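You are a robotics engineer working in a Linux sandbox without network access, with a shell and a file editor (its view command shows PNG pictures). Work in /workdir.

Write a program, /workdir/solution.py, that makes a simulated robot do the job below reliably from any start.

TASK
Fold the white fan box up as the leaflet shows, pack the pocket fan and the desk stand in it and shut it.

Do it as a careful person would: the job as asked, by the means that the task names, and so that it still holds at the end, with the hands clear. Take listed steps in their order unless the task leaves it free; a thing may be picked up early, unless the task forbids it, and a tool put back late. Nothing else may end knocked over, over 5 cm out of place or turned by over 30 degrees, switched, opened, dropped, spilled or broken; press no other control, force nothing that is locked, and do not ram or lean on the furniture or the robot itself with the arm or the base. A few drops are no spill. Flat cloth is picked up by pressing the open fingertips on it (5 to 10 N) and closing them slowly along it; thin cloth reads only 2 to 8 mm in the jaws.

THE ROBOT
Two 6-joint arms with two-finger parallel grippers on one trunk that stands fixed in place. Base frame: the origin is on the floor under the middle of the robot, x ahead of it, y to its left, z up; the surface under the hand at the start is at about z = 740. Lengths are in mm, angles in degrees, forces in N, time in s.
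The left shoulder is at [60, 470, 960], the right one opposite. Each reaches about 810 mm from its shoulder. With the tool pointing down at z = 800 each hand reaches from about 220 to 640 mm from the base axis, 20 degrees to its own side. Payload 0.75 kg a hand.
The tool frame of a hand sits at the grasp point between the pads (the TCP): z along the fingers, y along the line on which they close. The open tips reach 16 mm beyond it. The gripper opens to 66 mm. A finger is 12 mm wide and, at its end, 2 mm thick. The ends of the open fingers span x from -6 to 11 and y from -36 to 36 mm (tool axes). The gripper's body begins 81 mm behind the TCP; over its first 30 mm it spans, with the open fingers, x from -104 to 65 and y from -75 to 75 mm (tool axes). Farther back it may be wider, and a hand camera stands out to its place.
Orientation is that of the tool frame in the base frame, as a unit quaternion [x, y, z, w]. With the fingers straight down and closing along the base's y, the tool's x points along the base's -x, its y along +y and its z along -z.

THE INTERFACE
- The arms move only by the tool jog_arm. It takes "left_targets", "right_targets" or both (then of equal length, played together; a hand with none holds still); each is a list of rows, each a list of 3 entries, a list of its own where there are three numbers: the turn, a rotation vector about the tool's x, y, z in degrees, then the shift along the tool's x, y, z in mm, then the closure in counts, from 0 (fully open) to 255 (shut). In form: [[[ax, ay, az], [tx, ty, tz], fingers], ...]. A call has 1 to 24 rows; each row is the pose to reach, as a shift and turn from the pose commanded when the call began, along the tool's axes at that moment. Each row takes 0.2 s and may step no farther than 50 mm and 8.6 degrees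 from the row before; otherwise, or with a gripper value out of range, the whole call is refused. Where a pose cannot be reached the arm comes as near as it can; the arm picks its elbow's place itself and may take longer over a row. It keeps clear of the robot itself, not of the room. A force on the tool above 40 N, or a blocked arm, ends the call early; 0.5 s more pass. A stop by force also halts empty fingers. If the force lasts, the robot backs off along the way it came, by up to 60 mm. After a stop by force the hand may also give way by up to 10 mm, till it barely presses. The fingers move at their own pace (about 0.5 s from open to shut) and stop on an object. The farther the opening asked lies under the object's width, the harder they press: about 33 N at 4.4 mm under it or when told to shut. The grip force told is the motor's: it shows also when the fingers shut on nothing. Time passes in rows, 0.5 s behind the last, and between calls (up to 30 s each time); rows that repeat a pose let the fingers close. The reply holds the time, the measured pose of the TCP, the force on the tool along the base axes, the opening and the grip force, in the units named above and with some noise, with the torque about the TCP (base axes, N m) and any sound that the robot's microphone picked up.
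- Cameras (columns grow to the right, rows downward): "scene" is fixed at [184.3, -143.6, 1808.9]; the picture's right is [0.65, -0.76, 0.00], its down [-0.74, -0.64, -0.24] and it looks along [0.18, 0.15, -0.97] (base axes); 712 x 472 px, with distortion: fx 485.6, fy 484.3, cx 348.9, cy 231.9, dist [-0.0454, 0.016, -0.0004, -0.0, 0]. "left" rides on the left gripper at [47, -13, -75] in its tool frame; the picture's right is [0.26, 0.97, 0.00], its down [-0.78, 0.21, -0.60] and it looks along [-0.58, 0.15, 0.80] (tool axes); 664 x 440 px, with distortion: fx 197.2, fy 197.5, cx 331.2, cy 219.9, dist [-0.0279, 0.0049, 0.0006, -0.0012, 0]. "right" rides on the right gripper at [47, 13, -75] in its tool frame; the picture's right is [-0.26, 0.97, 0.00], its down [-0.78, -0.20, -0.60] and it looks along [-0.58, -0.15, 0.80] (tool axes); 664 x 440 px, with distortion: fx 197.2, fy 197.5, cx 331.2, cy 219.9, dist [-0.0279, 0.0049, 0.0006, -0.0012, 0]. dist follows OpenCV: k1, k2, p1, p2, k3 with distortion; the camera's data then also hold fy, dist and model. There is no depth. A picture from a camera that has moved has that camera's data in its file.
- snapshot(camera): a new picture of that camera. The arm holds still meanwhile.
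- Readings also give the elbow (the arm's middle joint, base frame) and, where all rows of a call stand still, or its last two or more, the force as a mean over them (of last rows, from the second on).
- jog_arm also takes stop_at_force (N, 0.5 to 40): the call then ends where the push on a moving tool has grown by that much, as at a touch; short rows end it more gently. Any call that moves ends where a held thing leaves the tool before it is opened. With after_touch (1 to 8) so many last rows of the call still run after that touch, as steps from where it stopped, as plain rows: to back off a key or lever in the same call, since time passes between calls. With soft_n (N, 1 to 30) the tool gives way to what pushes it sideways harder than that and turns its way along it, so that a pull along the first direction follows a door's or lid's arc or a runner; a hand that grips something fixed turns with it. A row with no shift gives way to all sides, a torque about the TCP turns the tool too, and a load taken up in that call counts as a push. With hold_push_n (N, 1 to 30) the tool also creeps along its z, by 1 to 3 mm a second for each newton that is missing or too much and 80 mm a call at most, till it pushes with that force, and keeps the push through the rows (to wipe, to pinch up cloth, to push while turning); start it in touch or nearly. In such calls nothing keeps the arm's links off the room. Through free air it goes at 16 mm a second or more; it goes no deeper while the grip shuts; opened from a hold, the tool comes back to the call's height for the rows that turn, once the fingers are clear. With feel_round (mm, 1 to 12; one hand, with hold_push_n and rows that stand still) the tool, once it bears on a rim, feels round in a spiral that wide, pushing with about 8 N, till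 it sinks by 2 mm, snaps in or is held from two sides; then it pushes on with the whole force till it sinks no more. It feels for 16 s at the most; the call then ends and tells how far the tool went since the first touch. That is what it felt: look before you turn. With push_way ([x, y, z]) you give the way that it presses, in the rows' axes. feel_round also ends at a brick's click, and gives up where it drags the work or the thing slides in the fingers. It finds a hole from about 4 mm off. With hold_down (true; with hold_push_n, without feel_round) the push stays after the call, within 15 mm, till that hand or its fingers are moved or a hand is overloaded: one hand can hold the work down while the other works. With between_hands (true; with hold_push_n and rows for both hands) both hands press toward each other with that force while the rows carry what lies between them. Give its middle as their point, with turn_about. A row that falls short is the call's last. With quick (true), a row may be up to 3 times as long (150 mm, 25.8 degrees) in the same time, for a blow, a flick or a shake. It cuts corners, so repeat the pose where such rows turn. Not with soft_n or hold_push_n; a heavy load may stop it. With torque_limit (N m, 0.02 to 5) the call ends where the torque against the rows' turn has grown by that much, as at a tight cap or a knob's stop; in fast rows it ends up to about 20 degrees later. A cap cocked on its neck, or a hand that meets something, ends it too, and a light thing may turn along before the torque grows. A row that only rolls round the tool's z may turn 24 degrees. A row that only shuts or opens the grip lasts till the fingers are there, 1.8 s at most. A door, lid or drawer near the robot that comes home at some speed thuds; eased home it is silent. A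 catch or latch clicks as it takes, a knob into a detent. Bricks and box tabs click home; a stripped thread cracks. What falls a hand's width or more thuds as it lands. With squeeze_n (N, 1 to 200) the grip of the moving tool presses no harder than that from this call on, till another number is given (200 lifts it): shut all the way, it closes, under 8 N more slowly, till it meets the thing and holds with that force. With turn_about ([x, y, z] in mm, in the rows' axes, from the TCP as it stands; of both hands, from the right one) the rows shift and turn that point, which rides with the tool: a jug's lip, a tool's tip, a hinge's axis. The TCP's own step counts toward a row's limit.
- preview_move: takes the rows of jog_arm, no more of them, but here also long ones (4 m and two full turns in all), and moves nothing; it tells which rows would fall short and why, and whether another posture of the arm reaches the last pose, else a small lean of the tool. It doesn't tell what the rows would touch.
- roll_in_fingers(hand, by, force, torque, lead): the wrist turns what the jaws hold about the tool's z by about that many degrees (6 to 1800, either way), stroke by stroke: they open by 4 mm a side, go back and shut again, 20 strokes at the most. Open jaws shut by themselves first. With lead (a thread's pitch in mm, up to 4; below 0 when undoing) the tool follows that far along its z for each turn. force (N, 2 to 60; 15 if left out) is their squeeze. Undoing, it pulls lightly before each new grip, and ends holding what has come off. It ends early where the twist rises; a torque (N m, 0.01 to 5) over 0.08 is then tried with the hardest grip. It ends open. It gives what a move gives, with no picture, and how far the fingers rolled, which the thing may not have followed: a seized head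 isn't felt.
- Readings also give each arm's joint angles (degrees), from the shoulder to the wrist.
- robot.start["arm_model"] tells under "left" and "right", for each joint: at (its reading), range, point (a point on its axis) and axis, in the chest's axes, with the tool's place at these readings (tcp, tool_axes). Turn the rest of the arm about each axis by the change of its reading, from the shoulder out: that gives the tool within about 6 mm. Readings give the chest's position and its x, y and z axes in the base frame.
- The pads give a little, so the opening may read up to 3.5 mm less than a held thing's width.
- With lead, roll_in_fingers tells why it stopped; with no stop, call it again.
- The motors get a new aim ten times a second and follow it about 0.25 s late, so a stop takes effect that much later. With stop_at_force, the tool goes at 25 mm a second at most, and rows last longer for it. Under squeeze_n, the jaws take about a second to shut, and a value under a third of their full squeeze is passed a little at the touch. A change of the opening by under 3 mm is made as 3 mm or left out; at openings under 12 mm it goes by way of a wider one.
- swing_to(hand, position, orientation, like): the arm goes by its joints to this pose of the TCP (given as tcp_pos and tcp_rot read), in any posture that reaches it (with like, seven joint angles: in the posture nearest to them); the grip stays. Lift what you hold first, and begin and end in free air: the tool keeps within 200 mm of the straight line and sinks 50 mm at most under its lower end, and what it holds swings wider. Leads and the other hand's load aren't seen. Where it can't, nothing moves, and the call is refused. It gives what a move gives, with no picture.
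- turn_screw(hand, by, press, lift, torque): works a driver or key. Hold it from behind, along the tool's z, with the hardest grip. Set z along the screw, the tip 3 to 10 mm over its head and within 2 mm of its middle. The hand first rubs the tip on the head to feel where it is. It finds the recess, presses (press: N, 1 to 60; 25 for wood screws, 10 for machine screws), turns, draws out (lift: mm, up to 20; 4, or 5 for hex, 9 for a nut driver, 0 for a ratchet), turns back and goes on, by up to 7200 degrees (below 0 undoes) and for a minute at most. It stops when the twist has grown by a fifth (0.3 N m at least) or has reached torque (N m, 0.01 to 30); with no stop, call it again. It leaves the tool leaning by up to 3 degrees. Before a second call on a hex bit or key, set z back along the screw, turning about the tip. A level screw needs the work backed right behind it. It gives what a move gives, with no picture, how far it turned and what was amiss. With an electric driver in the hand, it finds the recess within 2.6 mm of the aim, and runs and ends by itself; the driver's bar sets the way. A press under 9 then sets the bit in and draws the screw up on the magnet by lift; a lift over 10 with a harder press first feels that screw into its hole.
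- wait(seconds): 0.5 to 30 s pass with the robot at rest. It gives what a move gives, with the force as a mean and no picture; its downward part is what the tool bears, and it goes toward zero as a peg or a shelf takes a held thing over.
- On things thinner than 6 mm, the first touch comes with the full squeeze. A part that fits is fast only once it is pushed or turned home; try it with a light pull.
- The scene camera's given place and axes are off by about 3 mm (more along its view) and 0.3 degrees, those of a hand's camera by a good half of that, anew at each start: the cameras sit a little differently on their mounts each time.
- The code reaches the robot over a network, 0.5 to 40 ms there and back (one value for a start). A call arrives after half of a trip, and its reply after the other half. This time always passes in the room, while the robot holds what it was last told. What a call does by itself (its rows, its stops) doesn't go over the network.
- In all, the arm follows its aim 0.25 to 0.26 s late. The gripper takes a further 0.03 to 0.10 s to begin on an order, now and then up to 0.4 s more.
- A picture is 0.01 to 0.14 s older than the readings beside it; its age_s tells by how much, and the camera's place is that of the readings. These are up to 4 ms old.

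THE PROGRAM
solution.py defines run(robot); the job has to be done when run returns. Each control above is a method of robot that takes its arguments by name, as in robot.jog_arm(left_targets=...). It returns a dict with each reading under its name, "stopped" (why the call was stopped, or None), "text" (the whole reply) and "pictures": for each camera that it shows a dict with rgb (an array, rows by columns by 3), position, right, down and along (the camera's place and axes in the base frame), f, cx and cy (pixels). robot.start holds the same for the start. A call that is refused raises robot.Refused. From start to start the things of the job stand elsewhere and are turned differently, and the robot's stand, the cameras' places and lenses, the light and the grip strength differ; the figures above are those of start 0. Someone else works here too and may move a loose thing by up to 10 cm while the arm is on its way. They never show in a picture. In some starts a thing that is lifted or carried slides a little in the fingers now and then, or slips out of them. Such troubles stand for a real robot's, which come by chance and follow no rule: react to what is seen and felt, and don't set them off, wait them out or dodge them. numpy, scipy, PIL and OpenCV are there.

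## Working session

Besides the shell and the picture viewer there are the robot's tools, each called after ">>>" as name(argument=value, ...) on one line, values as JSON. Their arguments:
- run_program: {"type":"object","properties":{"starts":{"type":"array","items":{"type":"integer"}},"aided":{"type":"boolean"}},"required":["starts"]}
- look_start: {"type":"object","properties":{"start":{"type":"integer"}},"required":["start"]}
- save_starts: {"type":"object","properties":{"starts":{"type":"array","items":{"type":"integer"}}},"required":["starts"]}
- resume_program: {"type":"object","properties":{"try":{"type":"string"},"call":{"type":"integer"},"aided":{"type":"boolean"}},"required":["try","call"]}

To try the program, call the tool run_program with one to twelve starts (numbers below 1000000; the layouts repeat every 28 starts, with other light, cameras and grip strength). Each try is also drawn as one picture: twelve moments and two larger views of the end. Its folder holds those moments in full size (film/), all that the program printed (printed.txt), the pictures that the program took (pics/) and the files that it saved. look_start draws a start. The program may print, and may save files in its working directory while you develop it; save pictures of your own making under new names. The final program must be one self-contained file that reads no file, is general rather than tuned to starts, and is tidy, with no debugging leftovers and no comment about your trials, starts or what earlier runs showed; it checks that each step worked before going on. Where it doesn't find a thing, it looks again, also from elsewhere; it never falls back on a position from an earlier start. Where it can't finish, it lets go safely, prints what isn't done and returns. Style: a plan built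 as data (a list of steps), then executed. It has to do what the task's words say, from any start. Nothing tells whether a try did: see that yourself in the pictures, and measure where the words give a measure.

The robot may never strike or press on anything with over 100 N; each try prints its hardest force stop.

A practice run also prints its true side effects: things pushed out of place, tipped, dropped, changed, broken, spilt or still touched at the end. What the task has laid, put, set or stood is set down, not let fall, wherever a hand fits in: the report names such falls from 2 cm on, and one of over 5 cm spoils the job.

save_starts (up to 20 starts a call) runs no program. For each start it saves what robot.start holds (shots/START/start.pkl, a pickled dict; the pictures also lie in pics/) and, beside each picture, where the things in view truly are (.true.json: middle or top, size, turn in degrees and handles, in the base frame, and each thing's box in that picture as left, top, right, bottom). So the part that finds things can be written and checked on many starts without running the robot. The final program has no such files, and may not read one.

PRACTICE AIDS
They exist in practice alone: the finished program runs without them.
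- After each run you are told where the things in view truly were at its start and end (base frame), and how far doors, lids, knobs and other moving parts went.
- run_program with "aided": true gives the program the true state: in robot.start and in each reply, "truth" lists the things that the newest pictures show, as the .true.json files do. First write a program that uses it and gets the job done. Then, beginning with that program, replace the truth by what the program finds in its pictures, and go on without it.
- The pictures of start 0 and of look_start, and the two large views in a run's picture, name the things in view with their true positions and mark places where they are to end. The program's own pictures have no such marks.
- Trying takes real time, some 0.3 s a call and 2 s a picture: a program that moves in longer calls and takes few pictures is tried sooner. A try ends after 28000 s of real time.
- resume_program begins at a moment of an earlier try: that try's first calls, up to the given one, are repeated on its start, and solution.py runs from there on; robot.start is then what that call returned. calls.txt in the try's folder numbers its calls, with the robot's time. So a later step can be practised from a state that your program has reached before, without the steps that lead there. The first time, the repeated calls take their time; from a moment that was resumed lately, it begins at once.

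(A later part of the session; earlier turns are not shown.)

```bash
cd /workdir && wc -l src/p*.py && cat dev/go && cat dev/sub.py
```

```text
   94 src/p1_geometry.py
  140 src/p2_blank.py
  236 src/p3_vision.py
  255 src/p4_arms.py
  144 src/p5_job.py
  535 src/p6_handling.py
   88 src/p7_plan.py
 1492 total
#!/bin/bash
# dev/go ARGS : thin solution; prints the call number for resume
cd /workdir
printf "import sys; sys.path.insert(0,'/workdir/dev')\nimport harness\ndef run(robot): harness.main(robot, $1)\n" > solution.py
python3 - "$1" <<'P'
import sys,glob,pickle
sys.path.insert(0,'/workdir/dev')
a=eval('dict('+sys.argv[1]+')')
import newlib;newlib.load()
if a.get('resume'):
    for r in a['resume'].split():
        for f in sorted(glob.glob(f"/workdir/runs/{r}*/state{a['first']}.pkl")):print(f.split('/')[-2],pickle.load(open(f,'rb'))['n'])
P
import glob
def sub(k,a,b):
    f=glob.glob(f'/workdir/src/p{k}*.py')[0];s=open(f).read();assert s.count(a)==1,(f,s.count(a),a);open(f,'w').write(s.replace(a,b))
```

```bash
cd /workdir && cat src/p1_*.py src/p2_*.py
```

```text
"""Folds the white fan box from its flat blank, packs the fan and the stand in it and shuts it.

The card springs back to a little over half of the angle it was bent to, so each panel is bent well
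past its place. The box frame has its origin under the middle of the base, u toward the far side
wall, v toward the front wall and z up. Lengths are in mm, angles in degrees, forces in N.
"""
from collections import namedtuple
from contextlib import suppress
from functools import partial

import cv2
import numpy as np
from scipy.ndimage import map_coordinates
from scipy.optimize import least_squares
from scipy.spatial import cKDTree
from scipy.spatial.transform import Rotation

TABLE = 740.
HANDS = ('left', 'right')
OTHER = {'left': 'right', 'right': 'left'}
SIDE = {'left': 1, 'right': -1}


class Trouble(Exception):
    """A step cannot go on as it was planned."""


# ---------------------------------------------------------------- geometry

def pose(position=(0, 0, 0), rotation=None):
    T = np.eye(4)
    T[:3, 3] = position
    if rotation is not None:
        T[:3, :3] = rotation
    return T


def inv(T):
    return pose(-T[:3, :3].T @ T[:3, 3], T[:3, :3].T)


def apply(T, points):
    return np.asarray(points, float) @ T[:3, :3].T + T[:3, 3]


def turn(vector):
    return cv2.Rodrigues(np.radians(np.asarray(vector, float)))[0]


def turn_of(R):
    return np.degrees(Rotation.from_matrix(R).as_rotvec())


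def twist(x):
    return pose(x[:3], turn(x[3:6]))


def gap(A, B):
    """The shift and the turn that lead from B to A."""
    return np.r_[A[:3, 3] - B[:3, 3], turn_of(A[:3, :3] @ B[:3, :3].T)]


def blend(A, B, t):
    return pose(A[:3, 3] * (1 - t) + B[:3, 3] * t, A[:3, :3] @ turn(t * turn_of(A[:3, :3].T @ B[:3, :3])))


def level(x, y, yaw, z=TABLE):
    return pose([x, y, z], turn([0, 0, yaw]))


def place_of(T):
    return np.array([T[0, 3], T[1, 3], np.degrees(np.arctan2(T[1, 0], T[0, 0]))])


def unit(angle):
    return np.array([np.cos(np.radians(angle)), np.sin(np.radians(angle))])


def wrap(angle, half=180):
    return (angle + half) % (2 * half) - half


def normed(vectors):
    return vectors / (np.linalg.norm(vectors, axis=-1, keepdims=True) + 1e-9)


def span(low, high, step):
    return np.arange(low, high + step / 2, step)


def grid(*axes):
    return np.stack(np.meshgrid(*axes, indexing='ij'), -1).reshape(-1, len(axes))


# ---------------------------------------------------------------- the blank

CARD = 2.8
HALF = CARD / 2
Panel = namedtuple('Panel', 'parent point axis outline')


def both_halves(points):
    return points + [(-u, v) for u, v in points[::-1]]


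def make_panels():
    """Each panel with the panel it hangs on, a point and the axis of its crease, and its flat outline."""
    panels = {
        'base': Panel(None, None, None, both_halves([(126.5, -64.1), (126.5, 64.1)])),
        'front': Panel('base', (0, 64.1), (1, 0), both_halves([(127.5, 64.1), (127.5, 117.2)])),
        'rim': Panel('front', (0, 117.2), (1, 0), both_halves([(123.5, 117.2), (123.5, 123.9)])),
        'inner': Panel('rim', (0, 123.9), (1, 0), both_halves(
            [(123.5, 123.9), (120.5, 175.5), (87.5, 175.5), (85.5, 178.5), (54.5, 178.5), (52.5, 175.5)])),
        'back': Panel('base', (0, -64.1), (-1, 0), both_halves([(126.5, -117), (126.5, -64.1)])),
        'lid': Panel('back', (0, -117), (-1, 0), both_halves([(122, -235.2), (122, -117)])),
        'flap': Panel('lid', (0, -235.2), (-1, 0), both_halves([(105, -279.7), (117, -235.2)]))}
    side = np.array([(126.5, -60.7), (179.7, -60.7), (179.7, 60.7), (126.5, 60.7)])
    ear = np.array([(129.8, 60.7), (177.5, 60.7), (177.5, 101), (167.7, 120.7), (129.8, 120.7)])
    wing = np.array([(122, -123.5), (132, -126.5), (141, -133), (150, -143), (159, -157), (167, -172),
                     (167, -211), (122, -228)])
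    for su, end in ((1, 'far'), (-1, 'near')):
        panels[f'{end} side'] = Panel('base', (su * 126.5, 0), (0, -su), side * (su, 1))
        panels[f'{end} front ear'] = Panel(f'{end} side', (0, 60.7), (1, 0), ear * (su, 1))
        panels[f'{end} back ear'] = Panel(f'{end} side', (0, -60.7), (-1, 0), ear * (su, -1))
        panels[f'{end} wing'] = Panel('lid', (su * 122, 0), (0, -su), wing * (su, 1))
    return panels


class Blank:
    """The shape of the card at given folds, and which of its edges a camera sees."""
    panels = make_panels()
    names = list(panels)
    hinges = names[1:]

    def __init__(self):
        self.map = np.full((1200, 1200), -1, np.int32)
        samples = []
        for k, panel in enumerate(self.panels.values()):
            outline = np.array(panel.outline, float)
            cv2.fillPoly(self.map, [np.round(outline * 2 + 600).astype(np.int32)], k)
            outward = np.sign(cv2.contourArea(outline.astype(np.float32), True))
            for a, b in zip(outline, np.roll(outline, -1, 0)):
                count, along = max(1, int(np.linalg.norm(b - a) / 5)), normed(b - a)
                for t in (np.arange(count) + .5) / count:
                    samples.append([*(a + t * (b - a)), HALF, outward * along[1], -outward * along[0], 0, k])
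        samples = np.array(samples)
        self.point, self.outward, self.panel = samples[:, :3], samples[:, 3:6], samples[:, 6].astype(int)
        self.is_cut = self.panel_at(self.point + 1.2 * self.outward) < 0
        self.carried = np.array([[self.hangs_on(name, hinge) for hinge in self.hinges] for name in self.names])

    def hangs_on(self, name, hinge):
        return name is not None and (name == hinge or self.hangs_on(self.panels[name].parent, hinge))

    def panel_at(self, flat_points):
        cell = np.clip(np.round(flat_points[:, :2] * 2 + 600), 0, 1199).astype(int)
        return self.map[cell[:, 1], cell[:, 0]]

    def frames(self, folds):
        frames = {'base': np.eye(4)}
        for name in self.hinges:
            parent, point, axis, _ = self.panels[name]
            R, point = turn(np.r_[axis, 0] * folds[name]), np.r_[point, HALF]
            frames[name] = frames[parent] @ pose(point - R @ point, R)
        return np.array(list(frames.values()))

    def first_hits(self, frames, eye, targets, but=-1):
        """Where the rays from eye to the targets first meet a panel, as a share of their length."""
        nearest = np.full(len(targets), np.inf)
        for k, frame in enumerate(frames):
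            origin, rays = apply(inv(frame), eye), (targets - eye) @ frame[:3, :3]
            share = (HALF - origin[2]) / np.where(np.abs(rays[:, 2]) < 1e-6, 1e-6, rays[:, 2])
            hit = (share > 0) & (self.panel_at(origin + share[:, None] * rays) == k) & (but != k)
            nearest = np.where(hit, np.minimum(nearest, share), nearest)
        return nearest

    def white_rims(self, frames, eye, focal, panels):
        """Points where a white face of the chosen panels ends against the table or a brown cut edge, as seen from eye.

        Returns the points, the ways out of the face across the view, their panels and whether the
        table lies behind them.
        """
        chosen = panels[self.panel]
        panel, frame = self.panel[chosen], frames[self.panel[chosen]]
        middle = np.einsum('nij,nj->ni', frame[:, :3, :3], self.point[chosen]) + frame[:, :3, 3]
        outward = np.einsum('nij,nj->ni', frame[:, :3, :3], self.outward[chosen])
        distance, sight = np.linalg.norm(eye - middle, axis=1), normed(eye - middle)
        squareness = (frame[:, :3, 2] * sight).sum(1)
        points = middle + HALF * np.sign(squareness)[:, None] * frame[:, :3, 2]
        across = normed(np.cross(np.cross(frame[:, :3, 2], outward), sight))
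        across *= np.sign((across * outward).sum(1))[:, None]
        pixel = distance / focal
        hidden = self.first_hits(frames, eye, points - 1.5 * outward, panel) < 1 - 2 / distance
        bare = np.isinf(self.first_hits(frames, eye, points + (3.5 * pixel)[:, None] * across))
        cut_shows = self.is_cut[chosen] & (CARD * (outward * sight).sum(1) > .8 * pixel)
        seen = ~hidden & (np.abs(squareness) > .12) & (bare | cut_shows)
        return points[seen], across[seen], panel[seen], bare[seen]

    def footprint(self, folds):
        """Points on the card as it shows from above, and points on the table around it."""
        u, v = span(-216, 216, 12), span(-312, 216, 12)
        points = np.c_[grid(u, v), np.zeros(len(u) * len(v))]
        share = self.first_hits(self.frames(folds), np.array([0, 0, 1e4]), points)
        covered = np.isfinite(share)
        points[covered, 2] = 1e4 * (1 - share[covered])
        near = cv2.dilate(covered.reshape(len(u), -1).astype(np.uint8), np.ones((5, 5), np.uint8)).ravel() > 0
        return points[covered][::5], points[near & ~covered][::3]


BLANK = Blank()
EARS = [f'{end} {wall} ear' for wall in ('front', 'back') for end in ('far', 'near')]


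def disc(x, radius, angles):
    return [(x + radius * unit(a)[0], radius * unit(a)[1]) for a in angles]


def fan_outline(grow):
    handle = [(x, s * (15 + grow)) for x in span(8, 72, 16) for s in (1, -1)]
    return disc(-42, 38 + grow, span(45, 315, 30)) + handle + [(80 + grow, y) for y in (-8, 0, 8)]


def stand_outline(grow):
    return disc(0, 23 + grow, span(0, 340, 20))


Thing = namedtuple('Thing', 'colours outline height turns clear_score')
THINGS = {'fan': Thing(('purple', 'not purple'), fan_outline, 22, span(0, 345, 15), .6),
          'stand': Thing(('white', 'wood'), stand_outline, 17, [0], .7)}


def outline_of(name, place):
    return apply(level(*place), [(x, y, 0) for x, y in THINGS[name].outline(0)])
```

```bash
cd /workdir && cat src/p3_*.py
```

```text
# ---------------------------------------------------------------- pictures

def camera_pose(picture):
    axes = np.array([picture['right'], picture['down'], picture['along']]).T
    return pose(picture['position'], Rotation.from_matrix(axes).as_matrix())


def sample(image, pixels, order=1):
    return map_coordinates(image, [pixels[..., 1], pixels[..., 0]], order=order, mode='nearest')


def colour_cast(picture):
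    """The colour of the brightest things in a picture, which are white ones as a rule."""
    pixels = picture['rgb'][::3, ::3].reshape(-1, 3) + 8.
    low, high = np.percentile(pixels[:, 2], [93, 98])
    white = np.median(pixels[(pixels[:, 2] >= low) & (pixels[:, 2] <= high)], 0)
    return white / white[1]


class View:
    """A picture with the pose of its camera, its colours and the rims of the white faces in it."""

    def __init__(self, camera, picture, eye, cast):
        self.camera, self.picture, self.eye, self.focal = camera, picture, eye, picture['f']
        image = cv2.GaussianBlur(((picture['rgb'] + 8.) / cast).astype(np.float32), (0, 0), .8)
        red, green, blue = cv2.split(image)
        warmth = np.log(red / blue)
        wood = green[(np.abs(warmth - .42) < .1) & (green > 50)]
        light = green / (np.median(wood) if len(wood) > 1000 else 115)
        purple = np.clip(8 * np.minimum(np.log(blue / green) - .06, np.log(red / green) + .02), 0, 1) * (light > .25)
        grille = cv2.getStructuringElement(cv2.MORPH_ELLIPSE, (5, 5) if camera == 'scene' else (13, 13))
        purple = cv2.morphologyEx(purple.astype(np.float32), cv2.MORPH_CLOSE, grille)
        self.dark = (light < .55) | ((light < .72) & (warmth < .15))
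        self.colours = {'purple': purple, 'not purple': (1 - purple) * ~self.dark,
                        'white': np.clip((.3 - warmth) * 5, 0, 1) * (light > .9) * (1 - purple),
                        'wood': np.clip((warmth - .1) * 5, 0, 1) * (light > .3)}
        self.find_edges(red, blue, warmth, light)

    def find_edges(self, red, blue, warmth, light):
        slope = np.dstack([cv2.Sobel(blue, cv2.CV_32F, 1, 0), cv2.Sobel(blue, cv2.CV_32F, 0, 1)]) / 8
        steepness = np.linalg.norm(slope, axis=2)
        rows, columns = np.nonzero((steepness > 4) & (light > .45))
        pixels, normals = np.c_[columns, rows].astype(float), -normed(slope[rows, columns])
        before, here, after = (sample(steepness, pixels + d * normals) for d in (-1, 0, 1))
        crest = (here >= before) & (here > after)
        pixels += normals * (.5 * (before - after) / np.minimum(before - 2 * here + after, -1e-6))[:, None]
        pixels, normals = pixels[crest], normals[crest]

        def beside(image, d):
            return sample(image, pixels + d * normals)

        white = (np.abs(beside(warmth, -2) - .08) < .2) & (beside(light, -2) > .7)
        brown = (beside(warmth, 1.3) > beside(warmth, -2) + .04) & (beside(red, 1.3) > .25 * beside(red, -2))
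        table = (beside(warmth, 3.5) > beside(warmth, -3) + .15) & (beside(blue, -3) > 1.25 * beside(blue, 3.5))
        edges = np.c_[pixels, normals]
        self.edges, self.trees = {False: edges[white & brown], True: edges[white & brown & table]}, {}

    def project(self, points):
        """Pixels of points in the camera's frame."""
        p = self.picture
        x, y = (points[..., i] / np.maximum(points[..., 2], 1e-3) for i in (0, 1))
        k1, k2, p1, p2, k3 = p['dist']
        r = np.minimum(x * x + y * y, 6)
        s = 1 + r * (k1 + r * (k2 + r * k3))
        return np.stack([p['f'] * (x * s + 2 * p1 * x * y + p2 * (r + 2 * x * x)) + p['cx'],
                         p['fy'] * (y * s + p1 * (r + 2 * y * y) + 2 * p2 * x * y) + p['cy']], -1)

    def cells(self, points):
        """Rows and columns of points in the camera's frame, and whether the picture holds them."""
        pixels = np.round(np.clip(self.project(points), -1, 9999)).astype(int)
        height, width = self.dark.shape
        shown = (points[..., 2] > 10) & (pixels >= 4).all(-1) & (pixels < (width - 4, height - 4)).all(-1)
        return pixels[..., 1] * shown, pixels[..., 0] * shown, shown

    def match(self, eye, frames, reach, panels=np.full(len(BLANK.names), True)):
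        """Pairs the card's rims with the nearest like edges; eye is the camera's pose in the box frame."""
        points, across, panel, bare = BLANK.white_rims(frames, eye[:3, 3], self.focal, panels)
        local = apply(inv(eye), points)
        rows, columns, shown = self.cells(local)
        coarse = reach > 6
        keep = shown & ~self.dark[rows, columns] & (bare | (not coarse))
        points, across, panel, local = points[keep], across[keep] @ eye[:3, :3], panel[keep], local[keep]
        pixels = self.project(local)
        along = normed(self.project(local + np.cross(across, normed(local))) - pixels)
        normals = np.c_[along[:, 1], -along[:, 0]]
        normals *= np.sign((normals * (self.project(local + across) - pixels)).sum(1))[:, None]
        edges = np.r_[self.edges[coarse], [[-1e4, 0, 0, 0]]]
        if reach not in self.trees:
            self.trees[reach] = cKDTree(edges * (1, 1, 1.5 * reach, 1.5 * reach))
        distance, nearest = self.trees[reach].query(np.c_[pixels, 1.5 * reach * normals])
        miss = ((pixels - edges[nearest, :2]) * normals).sum(1)
        found = distance < 1.3 * reach
        return points, local, panel, normals, np.where(found, miss, 0), found


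Fit = namedtuple('Fit', 'box folds eyes knowledge found share')


def fit_card(views, box, folds, box_doubt, fold_doubt, eye_doubt, reaches=(12, 7, 4, 4, 2.5, 2.5)):
    """Fits the box's place, its folds and a small error of each camera to the edges in the views.

    The doubts are standard deviations about the values given.
    """
    hinges = BLANK.hinges
    doubt = np.r_[box_doubt, [fold_doubt.get(name, 1e-3) for name in hinges], np.concatenate(eye_doubt)]
    x, shared = np.zeros(len(doubt)), 3 + len(hinges)

    def state():
        return (box @ level(*x[:3], z=0), {name: folds[name] + d for name, d in zip(hinges, x[3:])},
                [view.eye @ twist(d) for view, d in zip(views, x[shared:].reshape(-1, 6))])

    for reach in np.repeat(reaches, 2):
        now, angles, eyes = state()
        frames = BLANK.frames(angles)
        axes = np.array([F[:3, :3] @ np.r_[BLANK.panels[name].axis, 0] for name, F in zip(hinges, frames[1:])])
        pivots = np.array([apply(F, np.r_[BLANK.panels[name].point, HALF]) for name, F in zip(hinges, frames[1:])])
        knowledge, pull, found_all = np.zeros((len(x), len(x))), x / doubt ** 2, []
        for i, (view, eye) in enumerate(zip(views, eyes)):
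            eye = inv(now) @ eye
            points, local, panel, normals, miss, found = view.match(eye, frames, reach)
            sideways = np.c_[normals, -(normals * local[:, :2]).sum(1) / local[:, 2]] * view.focal / local[:, 2:]
            slope = sideways @ eye[:3, :3].T
            J = np.zeros((len(points), len(x)))
            J[:, :3] = np.c_[slope[:, :2], np.radians(np.cross(points, slope)[:, 2])]
            swings = np.cross(axes, points[:, None] - pivots)
            J[:, 3:shared] = np.radians((swings * slope[:, None]).sum(2)) * BLANK.carried[panel]
            J[:, shared + 6 * i:shared + 6 * i + 6] = -np.c_[sideways, np.radians(np.cross(local, sideways))]
            weight = found / (1 + (4 * miss / reach) ** 2) * min(1, (4 / reach) ** 2)
            knowledge += J.T @ (J * weight[:, None])
            pull += J.T @ (weight * miss)
            found_all.append(found)
        x -= np.linalg.solve(knowledge + np.diag(doubt ** -2), pull)
    found = np.concatenate(found_all)
    return Fit(*state(), knowledge, found.sum(), found.sum() / max(len(found), 1))


def read_card(views, box, folds, bounds, fixed=()):
    """The box's place and folds; the hinges in bounds are tried at all angles up to their bound."""
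    changed = list(bounds)
    eye_doubt = [(1.5, 1.5, 2, .15, .15, .15) if view.camera == 'scene' else (.7, .7, .7, .15, .15, .15) for view in views]
    fold_doubt = {name: 3 for name in BLANK.hinges if (folds[name] or name in changed) and name not in fixed}
    fit = fit_card(views, box, folds, (10, 10, 4), fold_doubt, eye_doubt)
    if not changed:
        return fit

    def agreement(angles, hinge, others):
        """How well the panels on a hinge show, less those on the other hinges."""
        own = np.array([BLANK.hangs_on(name, hinge) and not any(BLANK.hangs_on(name, other) for other in others)
                        for name in BLANK.names])
        frames, total = BLANK.frames(angles), -sum(abs(angles[name] - folds[name]) for name in changed) / 12
        for view, eye in zip(views, fit.eyes):
            miss, found = view.match(inv(fit.box) @ eye, frames, 2.5, own)[4:]
            total += (found * np.exp(-(miss / 1.6) ** 2 / 2) - .3).sum()
        return total

    def likely(angles, hinge):
        trials = [{**angles, hinge: angle} for angle in span(-40 if hinge in EARS else 0, bounds[hinge], 2)]
        scores = np.array([agreement(trial, hinge, changed[changed.index(hinge) + 1:]) for trial in trials])
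        return [trials[k] for k in np.argsort(-scores) if scores[k] == scores[max(k - 3, 0):k + 4].max()]

    readings = likely(fit.folds, changed[0])[:3]
    for hinge in changed[1:]:
        readings = [likely(angles, hinge)[0] for angles in readings]
    best = max(readings, key=lambda angles: agreement(angles, changed[0], []))
    return fit_card(views, fit.box, best, (5, 5, 2), fold_doubt, eye_doubt, (4, 4, 2.5, 2.5))


def search(views, colours, inside, around, places):
    """The place (x, y, yaw) where the inside points show the first colour and those around the second."""
    points, best = np.r_[inside, around], (-np.inf, None)
    for yaw in np.unique(places[:, 2]):
        here = places[places[:, 2] == yaw]
        turned = apply(level(0, 0, yaw), points)
        for chunk in np.array_split(here, 1 + len(here) * len(points) // 100000):
            has, lacks = np.zeros((2, len(chunk), len(points)))
            for view in views:
                rows, columns, shown = view.cells(apply(inv(view.eye), turned + chunk[:, None] * (1, 1, 0)))
                has += view.colours[colours[0]][rows, columns] * shown
                lacks += view.colours[colours[1]][rows, columns] * shown
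            evidence = (has - lacks) / np.maximum(has + lacks, 1)
            parts = np.array([evidence[:, :len(inside)].mean(1), -evidence[:, len(inside):].mean(1)])
            score = .5 * (parts.min(0) + parts.mean(0))
            if score.max() > best[0]:
                best = score.max(), chunk[score.argmax()]
    return best


def search_box(views, folds):
    places = grid(span(220, 580, 14), span(-260, 260, 14), span(-60, 60, 6))
    return level(*search(views, ('white', 'wood'), *BLANK.footprint(folds), places)[1])


def find_thing(views, name, places):
    """The place of the fan or the stand, and how well it shows (1 at best)."""
    thing = THINGS[name]

    def ring(grow, heights):
        return np.array([(x, y, z) for x, y in thing.outline(grow) for z in heights])

    score, place = search(views, thing.colours, ring(-6, [thing.height]), ring(14, [thing.height / 2]), places)
    heights = (2, thing.height - 2)
    for step in (3, 1):
        shifts = span(-3, 3, 1) * step
        near = place + grid(shifts, shifts, shifts if len(thing.turns) > 1 else [0])
        place = search(views, thing.colours, ring(-1 - step, heights), ring(1 + step, heights), near)[1]
    return score, place


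FINGER_OUTLINE = np.array([[13.3, 13.8, -10], [8.35, .55, 16.95], [-1.5, .1, 15.75], [-10.85, 2.65, -10]])


def fit_mount(views, mount):
    """Corrects a hand camera's place on its gripper by the outline of the open fingers in its pictures."""
    grey = cv2.GaussianBlur(np.mean([view.picture['rgb'].mean(2) for view in views], 0), (0, 0), .7)
    points, ways = [], []
    for sign in (1, -1):
        corners = (FINGER_OUTLINE + (0, 33, 0)) * (1, sign, 1)
        for a, b, margin, count in zip(corners, corners[1:], (.06, .22, .06), (12, 5, 12)):
            points += [a + t * (b - a) for t in np.linspace(margin, 1 - margin, count)]
            ways += [sign * (b - a)] * count

    def pixels_at(shift, ahead=0):
        return views[0].project(apply(inv(pose(shift) @ mount), np.array(points) + ahead * np.array(ways)))

    shift = np.zeros(3)
    for reach in (9, 4, 2.5):
        pixels, steps = pixels_at(shift), span(-reach, reach, .25)
        along = normed(pixels_at(shift, .01) - pixels)
        normals = np.c_[-along[:, 1], along[:, 0]]
        rise = np.gradient(sample(grey, pixels[:, None] + steps[:, None] * normals[:, None], 3), axis=1)
        edges, clear = pixels + steps[rise.argmax(1), None] * normals, rise.max(1) > 1.2
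        shift = least_squares(lambda s: np.r_[((pixels_at(s) - edges) * normals).sum(1)[clear] / .3, s / 2],
                              shift, loss='cauchy').x
    return pose(shift) @ mount
```

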